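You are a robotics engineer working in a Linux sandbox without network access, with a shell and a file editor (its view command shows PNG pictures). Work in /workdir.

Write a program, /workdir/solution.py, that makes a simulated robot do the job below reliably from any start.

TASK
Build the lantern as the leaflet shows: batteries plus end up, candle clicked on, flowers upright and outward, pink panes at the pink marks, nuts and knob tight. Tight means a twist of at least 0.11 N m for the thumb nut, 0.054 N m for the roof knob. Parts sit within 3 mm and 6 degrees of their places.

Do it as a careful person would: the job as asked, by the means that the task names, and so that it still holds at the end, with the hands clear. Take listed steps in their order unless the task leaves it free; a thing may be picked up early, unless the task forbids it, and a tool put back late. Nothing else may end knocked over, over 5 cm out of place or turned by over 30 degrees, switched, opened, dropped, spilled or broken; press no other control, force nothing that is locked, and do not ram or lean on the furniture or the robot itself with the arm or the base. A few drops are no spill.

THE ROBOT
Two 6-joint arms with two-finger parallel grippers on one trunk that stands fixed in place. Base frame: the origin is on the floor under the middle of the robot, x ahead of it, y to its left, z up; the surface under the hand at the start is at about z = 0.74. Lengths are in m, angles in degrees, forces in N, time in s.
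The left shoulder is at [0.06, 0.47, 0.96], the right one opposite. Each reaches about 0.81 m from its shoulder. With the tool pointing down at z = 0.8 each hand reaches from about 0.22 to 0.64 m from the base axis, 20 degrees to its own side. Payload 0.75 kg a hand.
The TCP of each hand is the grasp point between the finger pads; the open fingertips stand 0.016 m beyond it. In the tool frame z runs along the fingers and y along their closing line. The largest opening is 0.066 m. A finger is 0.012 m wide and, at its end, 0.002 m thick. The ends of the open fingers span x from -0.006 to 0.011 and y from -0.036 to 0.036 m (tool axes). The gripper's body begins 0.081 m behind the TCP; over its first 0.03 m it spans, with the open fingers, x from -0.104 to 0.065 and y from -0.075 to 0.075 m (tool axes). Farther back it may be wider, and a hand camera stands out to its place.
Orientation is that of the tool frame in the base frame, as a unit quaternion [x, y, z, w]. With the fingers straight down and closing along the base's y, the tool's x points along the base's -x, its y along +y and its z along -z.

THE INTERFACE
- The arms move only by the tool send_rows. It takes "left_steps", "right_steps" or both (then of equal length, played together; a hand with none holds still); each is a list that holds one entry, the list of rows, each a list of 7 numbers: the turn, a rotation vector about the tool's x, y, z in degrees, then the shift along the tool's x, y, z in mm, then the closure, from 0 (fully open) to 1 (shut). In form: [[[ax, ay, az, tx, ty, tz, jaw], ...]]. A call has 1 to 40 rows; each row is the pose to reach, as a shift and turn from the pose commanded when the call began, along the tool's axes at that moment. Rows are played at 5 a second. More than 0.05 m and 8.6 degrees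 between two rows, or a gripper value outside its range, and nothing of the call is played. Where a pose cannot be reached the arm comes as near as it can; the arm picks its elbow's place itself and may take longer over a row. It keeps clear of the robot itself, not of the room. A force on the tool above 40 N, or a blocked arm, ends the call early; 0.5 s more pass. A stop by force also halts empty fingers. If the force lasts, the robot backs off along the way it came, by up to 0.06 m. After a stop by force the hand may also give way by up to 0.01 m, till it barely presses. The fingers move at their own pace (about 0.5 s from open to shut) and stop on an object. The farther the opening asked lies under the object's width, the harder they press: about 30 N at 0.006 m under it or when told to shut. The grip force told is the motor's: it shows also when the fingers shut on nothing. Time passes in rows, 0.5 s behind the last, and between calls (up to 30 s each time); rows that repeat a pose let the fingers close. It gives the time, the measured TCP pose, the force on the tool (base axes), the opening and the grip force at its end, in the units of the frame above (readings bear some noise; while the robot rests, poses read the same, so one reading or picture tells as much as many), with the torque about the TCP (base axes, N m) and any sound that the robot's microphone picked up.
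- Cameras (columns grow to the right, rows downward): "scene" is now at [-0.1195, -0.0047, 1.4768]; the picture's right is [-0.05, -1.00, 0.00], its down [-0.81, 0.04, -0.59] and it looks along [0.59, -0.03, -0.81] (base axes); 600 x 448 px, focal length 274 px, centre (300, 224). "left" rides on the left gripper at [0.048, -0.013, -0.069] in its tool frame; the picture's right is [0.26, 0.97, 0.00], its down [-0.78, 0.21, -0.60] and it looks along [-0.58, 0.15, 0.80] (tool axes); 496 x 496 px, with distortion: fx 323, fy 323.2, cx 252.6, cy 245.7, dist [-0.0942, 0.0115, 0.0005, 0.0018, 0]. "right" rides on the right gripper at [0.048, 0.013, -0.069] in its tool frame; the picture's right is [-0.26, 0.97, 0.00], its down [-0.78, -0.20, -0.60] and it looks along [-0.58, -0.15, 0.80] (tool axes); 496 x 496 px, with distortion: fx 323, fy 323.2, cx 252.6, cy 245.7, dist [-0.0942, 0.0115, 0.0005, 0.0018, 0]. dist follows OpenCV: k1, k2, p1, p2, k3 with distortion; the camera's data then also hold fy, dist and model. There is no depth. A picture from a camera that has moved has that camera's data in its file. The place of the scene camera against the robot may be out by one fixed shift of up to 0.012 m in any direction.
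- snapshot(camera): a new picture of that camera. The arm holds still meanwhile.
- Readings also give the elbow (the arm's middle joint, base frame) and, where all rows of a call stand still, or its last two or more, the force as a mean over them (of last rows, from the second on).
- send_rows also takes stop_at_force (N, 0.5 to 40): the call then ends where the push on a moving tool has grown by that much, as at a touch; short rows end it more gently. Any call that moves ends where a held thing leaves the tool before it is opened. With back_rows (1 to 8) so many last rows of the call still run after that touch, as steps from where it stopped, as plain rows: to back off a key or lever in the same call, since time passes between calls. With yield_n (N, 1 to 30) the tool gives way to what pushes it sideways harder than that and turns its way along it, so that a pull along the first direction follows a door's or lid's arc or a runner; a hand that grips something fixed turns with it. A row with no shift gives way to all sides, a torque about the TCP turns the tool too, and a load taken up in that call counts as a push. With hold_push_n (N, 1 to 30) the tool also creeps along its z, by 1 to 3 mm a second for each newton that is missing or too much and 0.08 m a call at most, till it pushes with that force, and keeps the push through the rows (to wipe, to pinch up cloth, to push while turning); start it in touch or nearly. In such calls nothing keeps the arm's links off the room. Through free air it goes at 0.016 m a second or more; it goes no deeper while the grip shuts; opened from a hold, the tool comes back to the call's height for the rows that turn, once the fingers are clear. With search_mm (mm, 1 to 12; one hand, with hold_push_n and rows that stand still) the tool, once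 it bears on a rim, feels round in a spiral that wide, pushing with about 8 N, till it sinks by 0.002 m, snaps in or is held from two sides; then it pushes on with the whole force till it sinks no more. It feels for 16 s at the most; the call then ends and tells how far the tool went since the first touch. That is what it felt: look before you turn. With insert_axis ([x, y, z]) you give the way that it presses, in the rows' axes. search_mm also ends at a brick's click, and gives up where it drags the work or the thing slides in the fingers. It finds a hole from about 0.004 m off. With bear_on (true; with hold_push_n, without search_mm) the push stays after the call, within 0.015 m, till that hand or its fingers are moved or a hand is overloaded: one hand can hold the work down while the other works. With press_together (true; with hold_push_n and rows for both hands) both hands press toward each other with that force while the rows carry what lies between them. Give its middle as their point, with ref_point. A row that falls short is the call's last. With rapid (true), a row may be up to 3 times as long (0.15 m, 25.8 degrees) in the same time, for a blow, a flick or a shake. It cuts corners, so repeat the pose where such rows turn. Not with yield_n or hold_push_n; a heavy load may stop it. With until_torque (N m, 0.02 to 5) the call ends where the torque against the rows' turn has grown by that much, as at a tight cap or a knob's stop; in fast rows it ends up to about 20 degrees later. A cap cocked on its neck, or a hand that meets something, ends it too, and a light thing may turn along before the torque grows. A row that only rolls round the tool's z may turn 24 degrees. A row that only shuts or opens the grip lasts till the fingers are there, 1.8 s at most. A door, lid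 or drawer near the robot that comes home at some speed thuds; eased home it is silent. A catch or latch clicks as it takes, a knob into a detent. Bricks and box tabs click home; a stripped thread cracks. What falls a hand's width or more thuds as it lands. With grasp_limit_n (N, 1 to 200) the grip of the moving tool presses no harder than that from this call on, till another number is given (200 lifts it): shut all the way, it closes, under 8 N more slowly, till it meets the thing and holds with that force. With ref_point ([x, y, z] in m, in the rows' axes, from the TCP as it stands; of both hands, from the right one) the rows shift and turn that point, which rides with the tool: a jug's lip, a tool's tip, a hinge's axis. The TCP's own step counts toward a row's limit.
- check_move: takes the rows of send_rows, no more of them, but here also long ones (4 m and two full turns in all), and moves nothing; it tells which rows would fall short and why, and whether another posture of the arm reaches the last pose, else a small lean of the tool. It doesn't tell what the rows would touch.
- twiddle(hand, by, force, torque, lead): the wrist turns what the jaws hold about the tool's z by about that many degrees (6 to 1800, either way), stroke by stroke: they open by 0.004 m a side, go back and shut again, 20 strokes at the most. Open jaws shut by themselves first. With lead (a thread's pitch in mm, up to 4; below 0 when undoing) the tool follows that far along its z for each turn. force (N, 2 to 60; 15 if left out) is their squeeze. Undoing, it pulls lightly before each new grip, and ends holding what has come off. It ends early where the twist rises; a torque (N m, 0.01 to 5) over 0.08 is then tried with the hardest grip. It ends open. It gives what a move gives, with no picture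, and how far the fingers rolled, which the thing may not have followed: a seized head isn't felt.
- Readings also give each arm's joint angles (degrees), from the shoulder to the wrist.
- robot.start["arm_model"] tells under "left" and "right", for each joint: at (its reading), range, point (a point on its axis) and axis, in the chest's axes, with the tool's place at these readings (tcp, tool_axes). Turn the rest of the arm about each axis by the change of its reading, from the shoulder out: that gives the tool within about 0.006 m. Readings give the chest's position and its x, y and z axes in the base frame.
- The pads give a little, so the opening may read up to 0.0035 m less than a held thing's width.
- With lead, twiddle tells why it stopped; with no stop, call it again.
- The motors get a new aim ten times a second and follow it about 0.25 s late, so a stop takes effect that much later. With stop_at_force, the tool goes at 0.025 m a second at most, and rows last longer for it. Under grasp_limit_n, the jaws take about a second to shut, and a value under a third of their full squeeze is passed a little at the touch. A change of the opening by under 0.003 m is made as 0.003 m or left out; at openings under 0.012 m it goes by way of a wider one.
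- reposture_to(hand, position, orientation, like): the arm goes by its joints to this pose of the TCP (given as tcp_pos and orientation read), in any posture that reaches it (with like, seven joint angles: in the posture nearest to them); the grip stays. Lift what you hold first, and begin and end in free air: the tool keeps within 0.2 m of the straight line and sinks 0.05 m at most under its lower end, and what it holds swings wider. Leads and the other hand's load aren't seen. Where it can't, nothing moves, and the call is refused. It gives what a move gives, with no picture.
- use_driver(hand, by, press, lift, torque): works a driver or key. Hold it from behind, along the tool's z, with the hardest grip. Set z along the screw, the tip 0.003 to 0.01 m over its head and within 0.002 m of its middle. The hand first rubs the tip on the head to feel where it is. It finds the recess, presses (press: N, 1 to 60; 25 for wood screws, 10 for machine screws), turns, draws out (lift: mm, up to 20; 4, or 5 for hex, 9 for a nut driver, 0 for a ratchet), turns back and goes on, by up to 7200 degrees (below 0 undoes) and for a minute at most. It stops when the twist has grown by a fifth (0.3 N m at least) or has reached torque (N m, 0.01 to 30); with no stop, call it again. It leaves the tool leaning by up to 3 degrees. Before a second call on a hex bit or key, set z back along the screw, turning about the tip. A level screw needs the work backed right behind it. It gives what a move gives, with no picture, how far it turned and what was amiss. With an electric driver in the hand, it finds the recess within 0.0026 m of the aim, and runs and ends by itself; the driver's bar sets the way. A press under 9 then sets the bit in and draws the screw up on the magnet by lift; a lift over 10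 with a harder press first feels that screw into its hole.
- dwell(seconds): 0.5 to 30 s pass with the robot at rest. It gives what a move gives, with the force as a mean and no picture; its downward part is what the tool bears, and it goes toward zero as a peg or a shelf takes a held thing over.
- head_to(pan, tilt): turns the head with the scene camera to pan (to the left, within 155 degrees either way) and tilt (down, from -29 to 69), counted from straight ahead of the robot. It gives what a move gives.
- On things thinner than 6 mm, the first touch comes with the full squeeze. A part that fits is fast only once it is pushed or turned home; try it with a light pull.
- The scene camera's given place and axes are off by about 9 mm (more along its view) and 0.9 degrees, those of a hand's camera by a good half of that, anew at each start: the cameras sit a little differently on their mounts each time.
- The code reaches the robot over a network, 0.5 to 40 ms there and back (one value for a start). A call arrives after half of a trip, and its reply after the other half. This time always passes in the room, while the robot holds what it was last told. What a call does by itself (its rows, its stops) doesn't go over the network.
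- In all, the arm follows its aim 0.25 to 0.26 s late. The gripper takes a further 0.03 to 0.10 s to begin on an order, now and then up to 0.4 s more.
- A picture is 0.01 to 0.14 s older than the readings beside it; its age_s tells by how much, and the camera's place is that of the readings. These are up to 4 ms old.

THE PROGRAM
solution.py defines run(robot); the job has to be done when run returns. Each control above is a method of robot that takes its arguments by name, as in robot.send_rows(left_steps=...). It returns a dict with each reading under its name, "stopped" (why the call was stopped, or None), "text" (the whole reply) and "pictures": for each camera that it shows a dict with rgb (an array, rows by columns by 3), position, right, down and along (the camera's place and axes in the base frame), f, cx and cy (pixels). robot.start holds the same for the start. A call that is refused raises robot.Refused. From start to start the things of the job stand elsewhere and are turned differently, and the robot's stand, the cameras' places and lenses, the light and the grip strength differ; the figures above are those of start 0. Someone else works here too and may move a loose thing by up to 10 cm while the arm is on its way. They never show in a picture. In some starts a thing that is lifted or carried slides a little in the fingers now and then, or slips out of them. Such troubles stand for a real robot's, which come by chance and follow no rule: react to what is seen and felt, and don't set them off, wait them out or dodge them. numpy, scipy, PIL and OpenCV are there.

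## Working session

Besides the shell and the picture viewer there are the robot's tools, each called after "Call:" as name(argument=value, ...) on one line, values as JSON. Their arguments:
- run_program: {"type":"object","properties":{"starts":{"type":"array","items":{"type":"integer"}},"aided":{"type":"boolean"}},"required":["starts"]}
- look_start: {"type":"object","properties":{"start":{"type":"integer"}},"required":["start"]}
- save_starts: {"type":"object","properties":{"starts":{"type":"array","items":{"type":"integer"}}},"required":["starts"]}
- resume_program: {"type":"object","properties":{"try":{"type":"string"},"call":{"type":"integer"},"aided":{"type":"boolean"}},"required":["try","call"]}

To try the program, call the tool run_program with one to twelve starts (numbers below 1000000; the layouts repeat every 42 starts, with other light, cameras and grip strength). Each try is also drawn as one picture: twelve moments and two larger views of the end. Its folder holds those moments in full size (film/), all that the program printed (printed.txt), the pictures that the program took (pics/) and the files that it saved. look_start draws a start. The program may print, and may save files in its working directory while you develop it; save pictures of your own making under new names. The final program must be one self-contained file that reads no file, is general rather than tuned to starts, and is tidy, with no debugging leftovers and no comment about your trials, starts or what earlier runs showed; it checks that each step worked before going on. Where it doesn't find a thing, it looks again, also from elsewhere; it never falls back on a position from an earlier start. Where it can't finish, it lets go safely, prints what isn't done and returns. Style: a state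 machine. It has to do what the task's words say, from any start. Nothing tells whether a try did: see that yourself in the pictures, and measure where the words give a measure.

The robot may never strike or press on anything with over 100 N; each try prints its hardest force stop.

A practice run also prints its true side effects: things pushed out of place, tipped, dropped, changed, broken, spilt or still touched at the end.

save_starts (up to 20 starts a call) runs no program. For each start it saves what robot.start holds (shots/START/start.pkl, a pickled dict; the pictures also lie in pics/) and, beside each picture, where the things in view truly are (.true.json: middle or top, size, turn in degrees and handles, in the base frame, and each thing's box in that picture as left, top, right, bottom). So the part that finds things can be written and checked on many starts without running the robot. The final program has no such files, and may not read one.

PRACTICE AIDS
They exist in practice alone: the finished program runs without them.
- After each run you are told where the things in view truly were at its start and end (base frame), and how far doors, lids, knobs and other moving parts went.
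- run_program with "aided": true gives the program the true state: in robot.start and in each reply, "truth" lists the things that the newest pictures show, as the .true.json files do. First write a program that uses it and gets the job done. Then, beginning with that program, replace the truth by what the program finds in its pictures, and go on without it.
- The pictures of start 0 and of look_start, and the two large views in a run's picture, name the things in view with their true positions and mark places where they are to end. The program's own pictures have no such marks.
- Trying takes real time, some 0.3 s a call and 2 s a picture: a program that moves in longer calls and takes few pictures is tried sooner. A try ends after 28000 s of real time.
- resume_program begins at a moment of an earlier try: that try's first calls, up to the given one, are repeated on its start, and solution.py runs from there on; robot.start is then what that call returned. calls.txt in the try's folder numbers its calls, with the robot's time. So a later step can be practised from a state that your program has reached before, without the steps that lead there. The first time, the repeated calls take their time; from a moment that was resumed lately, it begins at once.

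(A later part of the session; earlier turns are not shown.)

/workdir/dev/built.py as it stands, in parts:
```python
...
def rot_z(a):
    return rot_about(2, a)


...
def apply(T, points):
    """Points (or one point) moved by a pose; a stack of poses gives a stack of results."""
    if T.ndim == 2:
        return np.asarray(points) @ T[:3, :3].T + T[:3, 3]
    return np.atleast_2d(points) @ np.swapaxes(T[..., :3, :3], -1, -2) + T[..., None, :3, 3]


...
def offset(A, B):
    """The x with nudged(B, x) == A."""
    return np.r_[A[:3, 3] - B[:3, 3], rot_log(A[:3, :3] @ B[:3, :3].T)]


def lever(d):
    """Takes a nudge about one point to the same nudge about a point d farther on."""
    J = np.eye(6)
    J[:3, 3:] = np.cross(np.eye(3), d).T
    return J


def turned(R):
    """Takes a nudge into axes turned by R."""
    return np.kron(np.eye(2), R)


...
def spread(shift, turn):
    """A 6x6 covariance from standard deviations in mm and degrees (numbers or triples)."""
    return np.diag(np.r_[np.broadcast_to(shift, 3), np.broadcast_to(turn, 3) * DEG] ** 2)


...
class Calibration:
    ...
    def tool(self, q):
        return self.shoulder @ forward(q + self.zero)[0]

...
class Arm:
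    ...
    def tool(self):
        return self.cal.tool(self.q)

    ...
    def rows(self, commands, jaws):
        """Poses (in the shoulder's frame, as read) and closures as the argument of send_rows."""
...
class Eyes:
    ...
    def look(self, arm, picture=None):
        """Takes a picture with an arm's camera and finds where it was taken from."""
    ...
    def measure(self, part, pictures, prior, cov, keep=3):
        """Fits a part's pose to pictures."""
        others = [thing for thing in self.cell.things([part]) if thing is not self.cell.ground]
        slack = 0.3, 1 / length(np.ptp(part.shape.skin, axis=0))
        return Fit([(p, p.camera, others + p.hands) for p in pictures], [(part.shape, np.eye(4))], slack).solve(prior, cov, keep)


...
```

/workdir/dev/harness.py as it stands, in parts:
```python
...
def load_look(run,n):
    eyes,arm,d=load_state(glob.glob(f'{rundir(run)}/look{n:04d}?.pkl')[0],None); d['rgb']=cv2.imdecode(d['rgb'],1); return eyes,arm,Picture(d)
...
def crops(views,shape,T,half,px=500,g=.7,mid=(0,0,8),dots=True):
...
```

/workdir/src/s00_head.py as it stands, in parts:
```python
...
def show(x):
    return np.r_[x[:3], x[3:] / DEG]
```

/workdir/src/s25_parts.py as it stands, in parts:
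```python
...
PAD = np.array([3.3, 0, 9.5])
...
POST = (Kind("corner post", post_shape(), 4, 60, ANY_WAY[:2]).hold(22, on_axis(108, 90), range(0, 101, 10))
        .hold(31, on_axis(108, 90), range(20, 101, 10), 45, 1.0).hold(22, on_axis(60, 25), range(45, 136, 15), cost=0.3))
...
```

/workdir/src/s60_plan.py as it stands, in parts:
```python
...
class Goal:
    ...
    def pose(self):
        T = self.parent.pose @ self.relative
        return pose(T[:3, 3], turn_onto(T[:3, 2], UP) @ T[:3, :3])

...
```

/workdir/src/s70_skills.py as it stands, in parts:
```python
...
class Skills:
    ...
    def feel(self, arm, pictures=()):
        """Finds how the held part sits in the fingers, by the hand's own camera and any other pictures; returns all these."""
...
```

```bash
cd /workdir/dev; cat > t_feel.py <<'E'
from harness import *
for a,b in ((605,607),(621,622)):
    e1,arm1,p1=load_look('044_start86',a); p1=e1.look(arm1,p1)
    eyes,arm,p2=load_look('044_start86',b); p2=eyes.look(arm,p2)
    prior=arm.tool@arm.grip
    J=lever(prior[:3,3]-apply(arm.tool,PAD))@turned(arm.tool[:3,:3])
    for slide,swing,keep in ((2,4,3),(6,12,8)):
      for own in (0,4,8):
        cov=J@spread((slide,.6,slide),(1.5,swing,1.5))@J.T
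        ax=np.r_[0,0,0,prior[:3,2]]; cov=cov+np.outer(ax,ax)*(own*DEG)**2
        t=time.time(); m=eyes.measure(arm.held,[p2,p1],prior,cov,keep)
        print(a,slide,own,m.shares,round(m.merit,3),show(offset(m.pose,prior)),round(time.time()-t,1))
    for yaw in range(-16,17,4):
        cov=J@spread((2,.6,2),(1.5,4,1.5))@J.T
        pr=prior@pose(R=rot_z(yaw*DEG))
        m=eyes.measure(arm.held,[p2,p1],pr,cov,3)
        print('   yaw',yaw,m.shares,round(m.merit,3),show(offset(m.pose,prior)))
E
python t_feel.py; sed -n '/^class Fit/,$p' ../src/s30_vision.py
```

```text
605 2 0 [0.5  0.65] 0.568 [-0.86  0.78  0.94  0.06  0.08  0.37] 0.1
605 2 4 [0.47 0.58] 0.519 [-0.53  0.44  0.83  0.24  0.18  5.76] 0.1
605 2 8 [0.47 0.58] 0.521 [-0.53  0.45  0.82  0.24  0.18  5.8 ] 0.1
605 6 0 [0.48 0.57] 0.499 [-0.52  0.38  0.92  0.24  0.14  5.37] 0.1
605 6 4 [0.47 0.58] 0.518 [-0.53  0.43  0.86  0.23  0.18  5.76] 0.1
605 6 8 [0.48 0.63] 0.554 [-0.91  0.76  1.14  0.01  0.08 -0.07] 0.1
   yaw -16 [0.48 0.74] 0.589 [  0.08  -1.25   0.9   -0.    -0.09 -19.64]
   yaw -12 [0.31 0.56] 0.419 [-1.32  1.81 -1.03 -0.02 -0.01 -9.51]
   yaw -8 [0.49 0.55] 0.507 [-1.09  1.09 -0.64  0.16  0.18 -4.08]
   yaw -4 [0.51 0.6 ] 0.551 [-0.93  0.87 -0.11  0.1   0.1  -1.88]
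   yaw 0 [0.5  0.65] 0.568 [-0.86  0.78  0.94  0.06  0.08  0.37]
   yaw 4 [0.48 0.58] 0.522 [-0.53  0.42  0.85  0.24  0.17  5.68]
   yaw 8 [0.44 0.58] 0.506 [-0.58  0.47  0.77  0.19  0.21  6.06]
   yaw 12 [0.37 0.59] 0.455 [-0.73  0.6   0.58  0.1   0.26  6.7 ]
   yaw 16 [0.4  0.42] 0.407 [-0.63 -0.13  1.42  0.09  0.28 16.45]
621 2 0 [0.46 0.65] 0.553 [ 0.95 -1.02  0.07 -0.52 -0.47  0.01] 0.1
621 2 4 [0.48 0.59] 0.529 [ 1.28 -1.38 -0.1  -0.35 -0.44  5.61] 0.1
621 2 8 [0.48 0.59] 0.531 [ 1.28 -1.34 -0.15 -0.34 -0.44  5.7 ] 0.1
621 6 0 [0.45 0.65] 0.549 [ 0.95 -1.03  0.09 -0.52 -0.48  0.  ] 0.1
621 6 4 [0.45 0.65] 0.548 [ 0.96 -1.03  0.09 -0.52 -0.47 -0.  ] 0.1
621 6 8 [0.45 0.65] 0.55 [ 0.95 -1.03  0.08 -0.52 -0.48 -0.01] 0.1
   yaw -16 [0.46 0.72] 0.568 [  1.93  -2.97   0.5   -0.53  -0.49 -19.59]
   yaw -12 [0.3  0.52] 0.399 [ 0.47  0.18 -1.94 -0.52 -0.5  -9.53]
   yaw -8 [0.47 0.53] 0.486 [ 0.7  -0.74 -1.78 -0.41 -0.3  -4.57]
   yaw -4 [0.46 0.62] 0.534 [ 0.87 -0.96 -0.82 -0.5  -0.44 -2.34]
   yaw 0 [0.46 0.65] 0.553 [ 0.95 -1.02  0.07 -0.52 -0.47  0.01]
   yaw 4 [0.48 0.59] 0.527 [ 1.28 -1.44 -0.04 -0.37 -0.43  5.49]
   yaw 8 [0.4 0.6] 0.497 [ 1.21 -1.24 -0.39 -0.46 -0.42  6.33]
   yaw 12 [0.42 0.52] 0.462 [ 1.3  -1.62  0.01 -0.37 -0.38  9.2 ]
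   yaw 16 [0.39 0.46] 0.417 [ 0.6  -1.45  0.83 -0.46 -0.42 17.02]
class Fit:
    """Fits the pose of a rigid group of shapes to the edges of one or more pictures.

    views: (picture, camera pose, [(shape, pose) that may hide the group]) in one common frame.
    group: [(shape, pose in the group's frame)].
    slack: by how much each view may be off sideways, and by what share of its distance along the line of sight.
    """

    def __init__(self, views, group, slack=(0.0, 0.0)):
        self.views, self.group, self.slack = views, group, slack

    def visible(self, T, limit=900):
        """For each view the edge samples in sight: points and tangents in the group's frame."""
        found = []
        for picture, camera, others in self.views:
            M = inverse(camera) @ T
            eye = inverse(M)[:3, 3]
            parts = [(A, *shape.edges_from(apply(inverse(A), eye))) for shape, A in self.group]
            P = np.vstack([apply(A, p) for A, p, _ in parts])
            D = np.vstack([d @ A[:3, :3].T for A, _, d in parts])
            sight = P - eye
            span = np.linalg.norm(np.cross(unit(sight), D), axis=1)
            keep = np.flatnonzero(picture.inside(apply(M, P)) & (span > 0.2))
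            if len(keep) > 3 * limit:
                keep = keep[np.linspace(0, len(keep) - 1, 3 * limit).astype(int)]
            for shape, A in self.group:
                keep = keep[~shape.hides(apply(inverse(A), eye), apply(inverse(A), P[keep]))]
            for shape, A in others:
                B = inverse(A) @ T
                keep = keep[~shape.hides(apply(B, eye), apply(B, P[keep] - 1.5 * unit(sight[keep])), -0.6)]
            if len(keep) > limit:
                keep = keep[np.linspace(0, len(keep) - 1, limit).astype(int)]
            found.append((P[keep], D[keep]))
        return found

    def linearise(self, T, seen, errors):
        """For each view, off by its error: pixels, edge normals and d(pixel)/d(nudge of T)."""
        out = []
        for (picture, camera, _), (P, D), error in zip(self.views, seen, errors):
            R = camera[:3, :3]
            arm = P @ T[:3, :3].T
            Q = (arm + T[:3, 3] + error - camera[:3, 3]) @ R
            uv = picture.project(Q)
            slope = np.stack([(picture.project(Q + 0.01 * R[k]) - uv) / 0.01 for k in range(3)], -1)
            tangent = unit(np.einsum("nij,nj->ni", slope, D @ T[:3, :3].T))
            out.append((uv, tangent @ [[0, 1], [-1, 0]], np.concatenate([slope, np.cross(arm[:, None], slope)], -1)))
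        return out

    def search(self, T, cov, keep, budget):
        """Poses within about 2.5 sigma of T where many edges of the right direction lie."""
        lines = self.linearise(T, self.visible(T, 160), np.zeros((len(self.views), 3)))
        if sum(len(uv) for uv, _, _ in lines) < 12:
            return [T], 1.0
        values, vectors = np.linalg.eigh(cov)
        root = vectors * np.sqrt(np.maximum(values, 0))
        effect = np.vstack([np.einsum("ni,nij->nj", n, J) for _, n, J in lines]) @ root
        _, sizes, axes = np.linalg.svd(effect / np.sqrt(len(effect)), full_matrices=False)
        step = 1.3
        while np.prod(2 * np.floor(2.5 * sizes / step) + 1) > 2 * budget:
            step *= 1.15
        counts = np.floor(2.5 * sizes / step).astype(int)
        if not counts.any():
            return [T], 1.0
        grid = np.array(list(itertools.product(*[np.arange(-c, c + 1) * step / (s + 1e-9) for c, s in zip(counts, sizes)])))
        grid = grid[(grid ** 2).sum(1) < 10]
        moves = grid @ axes @ root.T
        score = -0.004 * (grid ** 2).sum(1)
        for (picture, _, _), (uv, normal, J) in zip(self.views, lines):
            if len(uv):
                at = np.rint(uv + (moves @ J.reshape(-1, 6).T).reshape(len(moves), -1, 2)).astype(int)
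                at = np.clip(at, 0, picture.size - 1)
                direction = np.rint(np.arctan2(normal[:, 1], normal[:, 0]) * 8 / np.pi).astype(int) % 8
                score += picture.edge_map(int(np.clip(round(0.6 * step), 1, 4)))[direction, at[..., 1], at[..., 0]].sum(1) / (127 * len(effect))
        best = []
        while len(best) < keep and score.max() > -1:
            k = score.argmax()
            best.append(nudged(T, moves[k]))
            score[np.linalg.norm((grid - grid[k]) * sizes, axis=1) < 2.1 * step] = -2
        return best, step

    def refine(self, T, prior, cov, reaches):
        """Moves T onto the edges nearby, looking so many pixels far in each round."""
        m = len(self.views)
        sights = np.array([T[:3, 3] - camera[:3, 3] for _, camera, _ in self.views])
        roots = self.slack[0] * np.eye(3) + self.slack[1] * sights[:, :, None] * unit(sights)[:, None]
        stiffness, errors = block_diag(np.linalg.inv(cov), np.eye(3 * m)), np.zeros(3 * m)
        for n, reach in enumerate(reaches):
            if n % 3 == 0:
                seen = self.visible(T)
                counts = np.array([len(P) for P, _ in seen])
                if counts.sum() < 12:
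                    return Match(T, np.zeros((6, 6)), np.zeros(m), counts)
            rows = []
            for v, (uv, normal, J) in enumerate(self.linearise(T, seen, np.einsum("vij,vj->vi", roots, errors.reshape(m, 3)))):
                if len(uv):
                    A = np.zeros((len(uv), 6 + 3 * m))
                    A[:, :6] = np.einsum("ni,nij->nj", normal, J)
                    A[:, 6 + 3 * v:9 + 3 * v] = A[:, :3] @ roots[v]
                    rows.append((A, *self.views[v][0].find_edges(uv, normal, reach)))
            A, gap, weight = (np.concatenate(part) for part in zip(*rows))
            trust = np.repeat(240 / np.maximum(counts, 60), counts)
            x, away = np.zeros(6 + 3 * m), np.r_[offset(T, prior), errors]
            for _ in range(4):
                w = trust * weight / (1 + ((gap - A @ x) / (0.3 * reach)) ** 2) ** 2
                info = (A.T * w) @ A
                x = np.linalg.solve(info + stiffness, (A.T * w) @ gap - stiffness @ away)
            T, errors = nudged(T, x[:6]), errors + x[6:]
        found = np.bincount(np.repeat(range(m), counts), weight * np.exp(-0.5 * ((gap - A @ x) / 0.7) ** 2), m)
        info = info[:6, :6] - info[:6, 6:] @ np.linalg.solve(info[6:, 6:] + np.eye(3 * m), info[6:, :6])
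        away = np.r_[offset(T, prior), errors]
        return Match(T, info, found, counts, away @ stiffness @ away)

    def rough(self, prior, cov, keep, budget=2500):
        """The best match round the prior, not yet refined to the end."""
        starts, step = self.search(prior, cov, keep, budget)
        starts = [(T, step) for T in starts] + [(prior, 1.0)] * (keep > 1)
        return max((self.refine(T, prior, cov, (max(3, 1.5 * far), max(3, far), 2.5)) for T, far in starts), key=lambda match: match.merit)

    def finish(self, T, prior, cov):
        return self.refine(T, prior, cov, (2.5, 2, 2, 1.6, 1.6))

    def solve(self, prior, cov, keep=4):
        return self.finish(self.rough(prior, cov, keep).pose, prior, cov)
```

```bash
cd /workdir; for d in runs/04[234]_start*; do awk -v d=$d '/gap .* of 31.0/{g=$2; on=1; n=0} on&&/down -4.0/{n++; last=$0} on&&/\] (verify|recover)/{print d,g,n,last,$2; on=0}' $d/printed.txt; done | cut -c1-150; echo; for d in runs/04[234]_start*; do awk -v d=$d '/\] pick corner post/{p=1} /\] pick /&&!/corner post/{p=0} p&&/gap .* of 22.0/{g=$2; on=1; n=0} on&&/down -4.0/{n++; last=$0} on&&/\] (verify|recover)/{print n,$2; on=0}' $d/printed.txt; done | sort | uniq -c; ls runs/044_start86/fit060[57]* runs/044_start86/fit0622*
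```

```text
runs/042_start24 29.7 1   down -4.0 [ 1.7  -0.88  1.38] verify
runs/042_start24 29.7 1   down -4.0 [0.37 0.34 0.85] verify
runs/042_start31 29.8 1   down -4.0 [ 0.78 -1.3   1.81] verify
runs/043_start45 29.6 1   down -4.0 [ 1.15 -0.93  1.32] verify
runs/043_start51 29.7 1   down -4.0 [ 0.68 -0.98  1.24] verify
runs/043_start51 29.7 1   down -4.0 [ 0.66 -0.35  0.69] verify
runs/043_start73 29.8 1   down -4.0 [ 1.05 -1.35  0.95] verify
runs/043_start82 29.6 1   down -4.0 [ 1.83 -0.42  0.74] verify
runs/043_start82 29.6 0   down -4.0 [ 1.83 -0.42  0.74] recover
runs/043_start83 29.7 1   down -4.0 [ 1.14 -0.6   0.72] verify
runs/043_start83 29.7 1   down -4.0 [ 1.75 -0.54  1.51] verify
runs/044_start101 29.8 1   down -4.0 [ 1.03 -0.34  1.09] verify
runs/044_start107 29.7 1   down -4.0 [ 0.81 -1.26  0.83] verify
runs/044_start110 29.7 1   down -4.0 [ 0.79 -2.38  1.54] verify
runs/044_start110 29.7 1   down -4.0 [ 1.63 -0.85  1.53] verify
runs/044_start119 29.7 1   down -4.0 [ 1.44 -0.82  1.13] verify
runs/044_start119 29.7 1   down -4.0 [1.52 0.48 1.11] verify
runs/044_start123 29.7 1   down -4.0 [ 1.35 -1.3   0.78] verify
runs/044_start86 29.7 4   down -4.0 [ 2.98 -1.49  7.4 ] recover
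runs/044_start89 29.7 1   down -4.0 [ 2.37 -1.05  0.83] verify
runs/044_start92 29.6 1   down -4.0 [ 0.92 -0.82  1.67] verify
runs/044_start92 29.6 1   down -4.0 [ 0.39 -1.2   0.98] verify
runs/044_start96 29.8 1   down -4.0 [ 1.45 -0.36  1.16] verify

      6 0 recover
      6 0 verify
     66 1 verify
runs/044_start86/fit0607_184.jpg
runs/044_start86/fit0622_185.jpg
runs/044_start86/fit0622_186.jpg
```

```bash
cd /workdir/dev; sed -n '/^def post_shape/,/^def /p' ../src/s25_parts.py; cat > t_feel2.py <<'E'
from harness import *
e1,arm1,p1=load_look('044_start86',605); p1=e1.look(arm1,p1)
eyes,arm,p2=load_look('044_start86',607); p2=eyes.look(arm,p2)
prior=arm.tool@arm.grip
J=lever(prior[:3,3]-apply(arm.tool,PAD))@turned(arm.tool[:3,:3]); rows=[]
for yaw in (0,-19):
    cov=J@spread((2,.6,2),(1.5,4,1.5))@J.T
    m=eyes.measure(arm.held,[p2,p1],prior@pose(R=rot_z(yaw*DEG)),cov,3)
    rows.append(np.hstack(crops([p2],POST.shape,m.pose,45,450,mid=(0,0,95))+crops([p1],POST.shape,m.pose,35,450,mid=(0,0,20))+crops([p1],POST.shape,m.pose,35,450,mid=(0,0,20),dots=False)))
cv2.imwrite('/workdir/v/feel.png',np.vstack(rows)[...,::-1])
E
python t_feel2.py
```

```text
def post_shape():
    shape = Shape(2.0, "dark")
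    shape.box(0, 0, 0, 120, 22, 22, edges=False)
    outline = np.vstack([apply(pose(R=rot_z(k * np.pi / 2)), [(11, -11, 0), (11, -2.4, 0), (6, -2.4, 0), (6, 2.4, 0), (11, 2.4, 0)])
                         for k in range(4)])
    for z in (0, 120):
        shape.loop(outline + (0, 0, z))
        shape.circle(0, 0, z, 3.6)
    shape.step = 4.0
    for corner in outline[::5]:
        shape.line(corner, corner + (0, 0, 120))
    return shape


def pane_shape(colour):
```

View /workdir/v/feel.png

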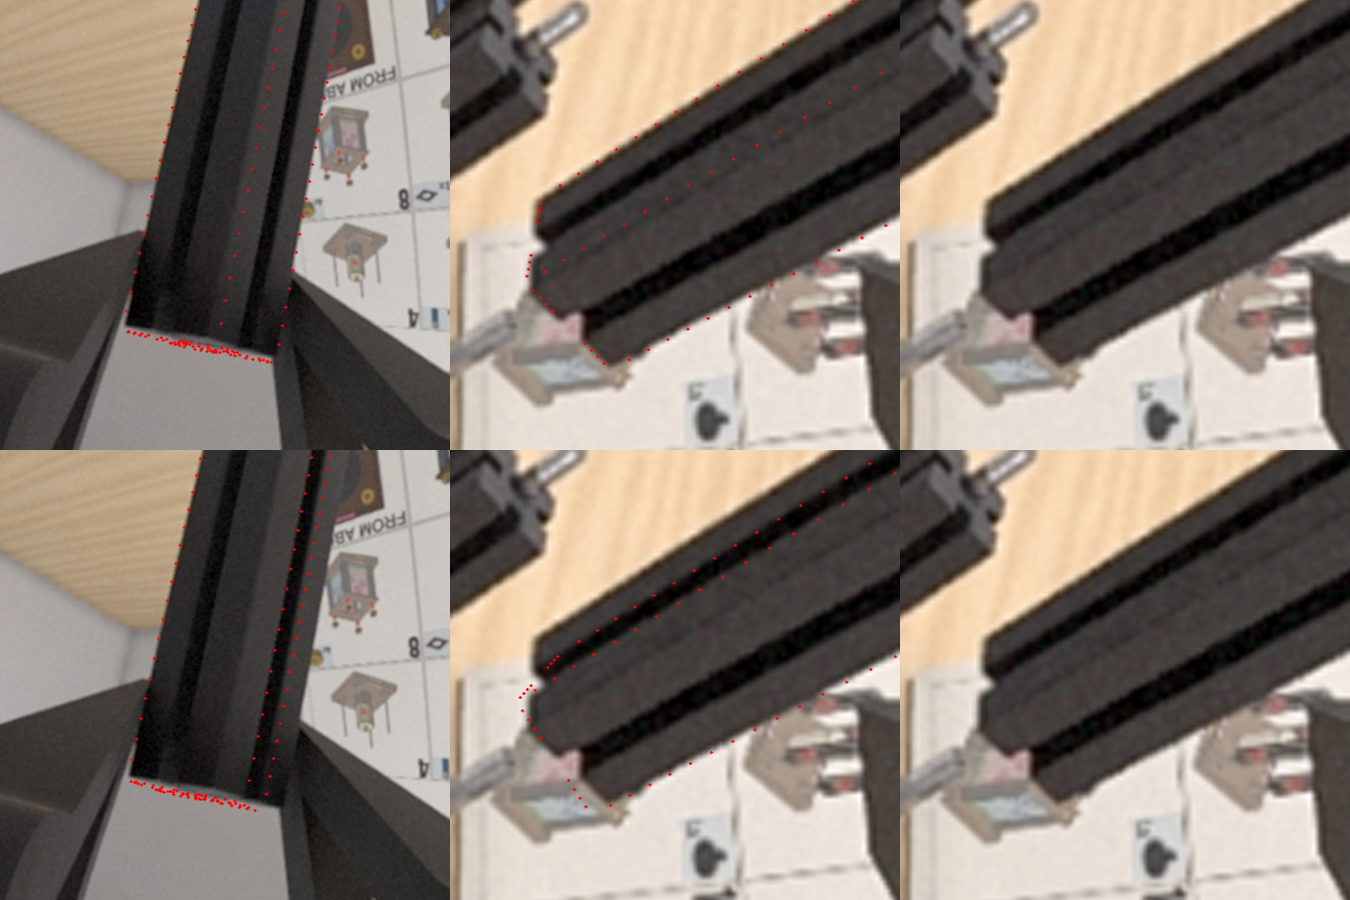

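```bash
cd /workdir; sed -n '600,$p' runs/044_start101/printed.txt | grep -v "in hand\|hover\|down \|seen\|approach\|gap\|before grasp\|chain\|entered\|  seat \|time" | sed 's/twist \[.*\] idle.*height/twist..height/' | cut -c1-150 | head -120
```

```text
[1065] plan thumb nut
[1065] place thumb nut
[1085] verify thumb nut
  seated [0.62 0.59 5.85 0.33 0.03 0.  ] base [ 0.83 -5.43 -0.11]
[1087] screw thumb nut
[1087] slide thumb nut
  slid [-27.72  11.48   0.  ] [ -4.91 -11.08  -4.48]
[1100] screw thumb nut
[1100] slide thumb nut
  slid [-27.72  11.48   0.  ] [-5.13 -9.2  -3.81]
[1112] screw thumb nut
  stroke right 67.5 52.5 40.0
  height 5.39 creep [ 0.6  -0.66] pull [-1.53  1.46] aside [-0.31  1.42] [-3.93 -9.95 -4.35]
  height 4.57 creep [0.73 0.28] pull [-3.03  2.09] aside [-0.34  2.68] [-3.3  -9.34 -4.51]
  height 3.52 creep [0.45 0.46] pull [-4.21  2.51] aside [-1.02  2.63] [-2.76 -8.73 -5.19]
  height 2.91 creep [-0.96  0.07] pull [-4.24  3.2 ] aside [-0.93  2.67] [-4.63 -8.69 -5.39]
  height 2.01 creep [-1.5   1.29] pull [-3.9   2.97] aside [-1.04  2.53] [-6.14 -7.46 -5.23]
  height 1.14 creep [-0.68  1.57] pull [-4.17  2.54] aside [-1.66  2.78] [-6.71 -6.23 -5.38]
  height 0.33 creep [-1.53  1.1 ] pull [-3.83  2.48] aside [-1.04  2.73] [-7.81 -5.32 -5.16]
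  twist..height 0.06 [-7.22 -2.96 -6.75]
  twist..height 0.14 [-6.03 -3.35 -7.45]
  twist..height 0.02 [-5.05 -2.64 -7.93]
  twist..height -0.09 [-3.17 -2.25 -9.23]
  twist..height -0.04 [ -1.82  -1.52 -10.21]
  twist..height -0.17 [ -0.76  -1.94 -11.6 ]
  twist..height -0.1 [  1.08  -1.87 -12.94]
[1406] advance thumb nut
[1406] choose 
[1406] inspect thumb nut
Trouble: the thumb nut is not where it was
[1415] recover thumb nut
[1415] search thumb nut
  searched 4 6 []
[1429] choose thumb nut
[1429] inspect thumb nut
[1435] plan thumb nut
[1435] pick thumb nut
[1446] plan thumb nut
[1446] place thumb nut
[1462] verify thumb nut
  seated [-0.44 -0.01  6.08 -0.16 -0.15  0.  ] base [  1.43  -1.59 -12.75]
[1464] screw thumb nut
[1464] slide thumb nut
  slid [-27.72  11.48   0.  ] [-22.97   8.13   0.11]
[1476] screw thumb nut
  stroke right 457.5 120.0 40.0
  height 5.76 creep [ 0.34 -1.54] pull [-0.48  1.29] aside [-0.26  0.15] [-22.74   7.08  -0.43]
  height 4.85 creep [ 0.61 -2.04] pull [-1.24  3.05] aside [-0.81  2.48] [-22.65   5.29  -0.42]
  height 4.01 creep [ 2.57 -3.13] pull [-3.79  6.14] aside [-0.61  2.18] [-20.39   1.42   0.27]
  height 3.56 creep [ 0.1  -1.65] pull [-3.83  7.02] aside [-0.25  1.47] [-20.08   0.14   0.05]
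  height 2.66 creep [ 0.74 -0.46] pull [-4.16  6.83] aside [-0.34  1.31] [-19.54  -0.73   0.38]
  height 1.37 creep [ 0.81 -1.69] pull [-4.06  6.89] aside [-0.65  1.84] [-19.44  -2.26   0.46]
  height 0.86 creep [ 1.23 -1.13] pull [-4.3   6.75] aside [-0.84  1.91] [-18.57  -4.12   1.12]
  height 0.24 creep [-0.24 -0.96] pull [-3.85  7.01] aside [-0.47  1.26] [-18.72  -4.73   0.92]
  twist..height 0.54 [-18.12  -5.57   1.27]
  twist..height 0.42 [-17.53  -6.24   1.29]
  twist..height 0.23 [-17.61  -6.64   1.28]
  twist..height 0.3 [-17.34  -7.95   1.04]
  twist..height 0.23 [-17.06  -8.3    1.25]
[1670] advance thumb nut
[1670] choose 
[1670] inspect thumb nut
Trouble: the thumb nut is not where it was
[1679] recover thumb nut
[1679] search thumb nut
  searched 2 4 []
[1687] choose thumb nut
[1687] inspect thumb nut
[1693] plan thumb nut
[1693] pick thumb nut
[1706] plan thumb nut
[1706] place thumb nut
[1719] verify thumb nut
  seated [-0.46  0.62  6.01 -0.18 -0.36 -0.  ] base [-16.98  -8.02   1.73]
[1721] screw thumb nut
[1721] slide thumb nut
  slid [-27.72  11.48   0.  ] [-18.5   -2.07  -0.55]
[1733] screw thumb nut
  stroke left 367.5 120.0 30.0
  height 5.65 creep [-0.24  0.09] pull [-0.67  1.18] aside [0.2  0.93] [-18.16  -2.61  -0.71]
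  height 4.8 creep [-0.39  0.01] pull [-1.16  2.31] aside [1.28 0.79] [-18.52  -2.56  -0.63]
  height 4.2 creep [-1.15  0.48] pull [-0.93  3.07] aside [0.69 1.04] [-20.23  -2.74  -1.21]
  height 3.42 creep [-1.65  0.95] pull [-0.21  3.5 ] aside [0.03 1.46] [-22.55  -2.3   -1.92]
  height 2.66 creep [-0.35  0.15] pull [-0.41  4.47] aside [1.57 1.55] [-23.15  -2.36  -2.07]
  height 1.91 creep [-2.63  1.61] pull [1.71 4.38] aside [1.25 1.8 ] [-30.31  -4.61  -6.91]
  height 1.48 creep [-0.06  0.32] pull [1.84 5.2 ] aside [0.25 1.01] [-30.47  -4.44  -7.11]
  height 0.77 creep [-1.12 -0.08] pull [2.86 6.17] aside [1.28 1.35] [-32.6   -5.21  -7.94]
  height 0.22 creep [-2.25  2.94] pull [4.94 4.77] aside [1.58 1.95] [-37.13  -3.69 -10.28]
  twist..height 0.35 [-37.77  -3.5  -10.08]
  twist..height 0.24 [-39.93  -3.67 -10.13]
  twist..height 0.26 [-39.81  -3.86 -10.34]
  twist..height 0.23 [-40.29  -3.46 -10.38]
[1928] advance thumb nut
[1928] choose 
[1928] inspect thumb nut
[1936] plan thumb nut
[1936] pick thumb nut
[1947] plan thumb nut
[1947] place thumb nut
[1963] verify thumb nut
  seated [-0.61  0.37  6.29 -0.53 -0.14  0.  ] base [-40.6   -3.96 -10.09]
[1965] screw thumb nut
  stroke right 150.0 150.0 0.0
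  height 5.49 creep [-0.32 -0.19] pull [1.18 1.29] aside [ 0.56 -0.16] [-40.73  -4.27 -10.14]
  height 4.95 creep [-0.23  0.77] pull [2.2  1.76] aside [ 0.72 -0.39] [-40.78  -3.83 -10.45]
  height 4.21 creep [-0.92  1.55] pull [3.65 1.59] aside [ 1.04 -0.94] [-41.36  -2.84 -10.98]
  height 3.13 creep [-3.57  7.48] pull [ 7.08 -3.04] aside [ 0.73 -1.09] [-43.52   2.22 -13.25]
  height 2.85 creep [-1.15  0.94] pull [ 7.62 -2.42] aside [ 1.02 -1.25] [-44.25   2.83 -13.71]
  height 1.97 creep [-1.04  1.61] pull [ 7.66 -2.31] aside [ 1.81 -0.81] [-45.03   3.96 -14.26]
  height 1.11 creep [0.07 0.4 ] pull [ 7.82 -1.69] aside [ 1.52 -1.32] [-44.79   4.25 -14.32]
  height 0.55 creep [0.18 0.98] pull [ 7.84 -1.58] aside [ 1.24 -1.08] [-44.59   5.08 -14.43]
  twist..height 0.36 [-44.83   5.17 -14.56]
  twist..height 0.33 [-45.02   4.83 -14.64]
  twist..height 0.26 [-44.81   4.57 -14.53]
  twist..height 0.28 [-44.89   4.15 -14.51]
[2106] advance thumb nut
[2106] choose 
[2106] inspect roof
[2114] plan roof
[2114] pick roof
```

```bash
cd /workdir; for d in runs/044_start*; do echo -n "$d: "; grep "seated" $d/printed.txt | tail -7 | sed 's/.*base//' | tr -s ' ' | tr -d '\n'; grep "twist" $d/printed.txt | tail -1 | sed 's/.*height [^ ]*//' ; done | cut -c1-260
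```

```text
runs/044_start101:  [ 1.02 -4.86 0.04] [ 0.83 -5.43 -0.11] [ 1.43 -1.59 -12.75] [-16.98 -8.02 1.73] [-40.6 -3.96 -10.09] [-44.92 3.9 -14.4 ] [-44.41 3.88 -14.27] [-45.01   4.87 -14.58]
runs/044_start107:  [1.18 1.24 0.03] [ 1.65 1.99 -0.12] [3.92 4.95 2.25] [ 7.04 -2.27 2.36] [4.32 1.15 0.49] [-1.32 4.57 -2.61] [-0.95 4.21 -3.01] [-1.59  4.68 -3.06]
runs/044_start110:  [ 0.31 2.49 -0.82] [ 2.29 7.77 -7.06] [10.1 3.77 -1.17] [10.66 2.13 -0.32] [7.17 7.33 2.94] [ 0.63 10.23 -3.29] [ 0.25 9.64 -3.22] [ 0.12  8.7  -3.35]
runs/044_start114:  [-0.62 0.18 -0.16] [-0.78 0.26 -0.16] [3.05 4.53 0.65] [ 12.26 -13.72 3.3 ] [ -5.23 -14.31 -6.83] [-12.06 7.97 -20.24] [-11.67 7.35 -20.46] [-11.29   7.12 -20.12]
runs/044_start119:  [-2.18 -1.11 -0.91] [-1.49 -1.03 -0.82] [ 6.06 8.97 -2.75] [ 14.76 -12.42 -3.68] [-1.9 -5.83 -3.28] [-3.45 -5.93 -4.97] [-3.41 -6.92 -5.03] [-3.38 -7.49 -5.26]
runs/044_start122:  [ 1.83 2.34 -0.18] [ 2.91 2.65 -0.33] [ 9.13 15.8 -3.45] [18.07 -6.91 -8.04] [11.6 3.42 -6.66] [ 7.43 0.62 -6.48] [ 7.77 0.18 -6.44] [ 7.43  0.19 -6.52]
runs/044_start123:  [0.26 0.13 0.24] [ 3.09 -2.3 -1.47] [11.43 3.25 -0.3 ] [ 12.86 -14.2 -6.24] [ 3.64 -7.44 -10.04] [ -2.06 -4.43 -11.69] [ -1.6 -4.78 -11.82] [ -2.58  -5.18 -12.08]
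runs/044_start86:  [ -3.16 -11.46 4.45] [ -5.47 -10.95 6.03] [-1.45 -3.85 6.88] [-0.64 -8.02 6.48] [-2.19 -7.93 6.05] [-1.47 -8.66 5.19] [-1.41 -8.63 4.91] [-1.42 -7.9   4.62]
runs/044_start89:  [ 3.75 -3.45 -0.09] [ 3.67 -2.56 -0.24] [ 9.48 3.01 -1.46] [ 9.61 -13.69 -6.15] [ -3.15 -13.31 -13.9 ] [-10.61 -8.04 -19.11] [-10.41 -8.76 -19.12] [ -9.59  -8.67 -19.3 ]
runs/044_start92:  [0.88 0.36 0.21] [ 0.34 -0.05 0.76] [-6.13 4.29 -6.28] [-14.25 -8.82 -2.43] [-18.31 0.71 -4.31] [-26.23 1.54 -9.58] [-26.1 1.12 -9.42] [-25.88   0.83  -9.22]
runs/044_start96:  [4.22 4.34 0.59] [4.05 4.32 0.65] [ 9.95 14.15 1.1 ] [ 9.95 -7.66 -6.87] [ 5.22 -3.06 -7.51] [ 4.15 -0.88 -8.34] [ 4.08 -1.58 -9.15] [ 4.96 -1.43 -9.06]
runs/044_start98:  [ 1.08 1.33 -0.4 ] [-6.91 13.13 3.27] [-2.64 21.79 7.59] [-11.29 -9.36 -4.37] [-23.44 2.11 -5.28] [-24.71 9.32 -8.64] [-24.86 9.1 -8.66] [-24.64   8.92  -8.84]
```

```bash
cd /workdir; python - <<'E'
import re,glob
for f in sorted(glob.glob('runs/04[234]_start*/printed.txt')):
    for l in open(f):
        m=re.match(r"\s+seen (\[.*?\]) \[\('(\w+ ?\w*)', (\d+), (\d+), (\d+), (\d+)\)",l)
        if m and int(m[3])>66 and 20<int(m[4])<=40: print(f[5:18],m[1],m.groups()[1:])
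E
grep -n "def at_most" -A4 src/*.py; grep -n "def nudged" -A5 src/*.py; grep -n "def about" -A4 src/*.py; grep -n "def ring" -A4 src/*.py; grep -n "def offset" -A4 src/*.py
```

```text
042_start3/pr [ -44. -420.   -5.] ('knob', '73', '39', '2', '0')
042_start3/pr [ -56. -432.   -5.] ('knob', '73', '38', '2', '0')
044_start101/ [ 65. 330.  60.] ('post', '87', '40', '2', '0')
044_start114/ [ 65. 330.  60.] ('post', '80', '35', '2', '0')
044_start114/ [ 66. 330.  60.] ('post', '81', '30', '2', '0')
044_start122/ [ 65. 270.  60.] ('post', '81', '36', '2', '0')
044_start86/p [-175. -110.   60.] ('post', '79', '30', '2', '0')
044_start86/p [-180. -108.   11.] ('post', '81', '38', '3', '0')
044_start86/p [-180. -108.   11.] ('post', '81', '38', '3', '0')
044_start86/p [-180. -108.   11.] ('post', '81', '38', '3', '0')
044_start86/p [-180. -108.   11.] ('post', '81', '38', '3', '0')
044_start86/p [-180. -108.   11.] ('post', '81', '38', '3', '0')
044_start86/p [-180. -108.   11.] ('post', '81', '38', '3', '0')
src/s00_head.py:116:def at_most(v, size):
src/s00_head.py-117-    return v / max(1.0, length(v) / size)
src/s00_head.py-118-
src/s00_head.py-119-
src/s00_head.py-120-def angle_between(a, b):
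src/s00_head.py:86:def nudged(T, x):
src/s00_head.py-87-    """T shifted by x[:3] and turned by x[3:] about its own origin, both in the parent's axes."""
src/s00_head.py-88-    return pose(T[:3, 3] + x[:3], rot_exp(x[3:]) @ T[:3, :3])
src/s00_head.py-89-
src/s00_head.py-90-
src/s00_head.py-91-def offset(A, B):
src/s00_head.py:81:def about(point, R):
src/s00_head.py-82-    """The motion that turns by R about a point."""
src/s00_head.py-83-    return pose(point, R) @ pose(-point)
src/s00_head.py-84-
src/s00_head.py-85-
src/s20_shape.py:10:def ring(x, y, z, r, n):
src/s20_shape.py-11-    a = np.linspace(0, 2 * np.pi, n, endpoint=False)
src/s20_shape.py-12-    return np.c_[x + r * np.cos(a), y + r * np.sin(a), z + 0 * a]
src/s20_shape.py-13-
src/s20_shape.py-14-
src/s00_head.py:91:def offset(A, B):
src/s00_head.py-92-    """The x with nudged(B, x) == A."""
src/s00_head.py-93-    return np.r_[A[:3, 3] - B[:3, 3], rot_log(A[:3, :3] @ B[:3, :3].T)]
src/s00_head.py-94-
src/s00_head.py-95-
```

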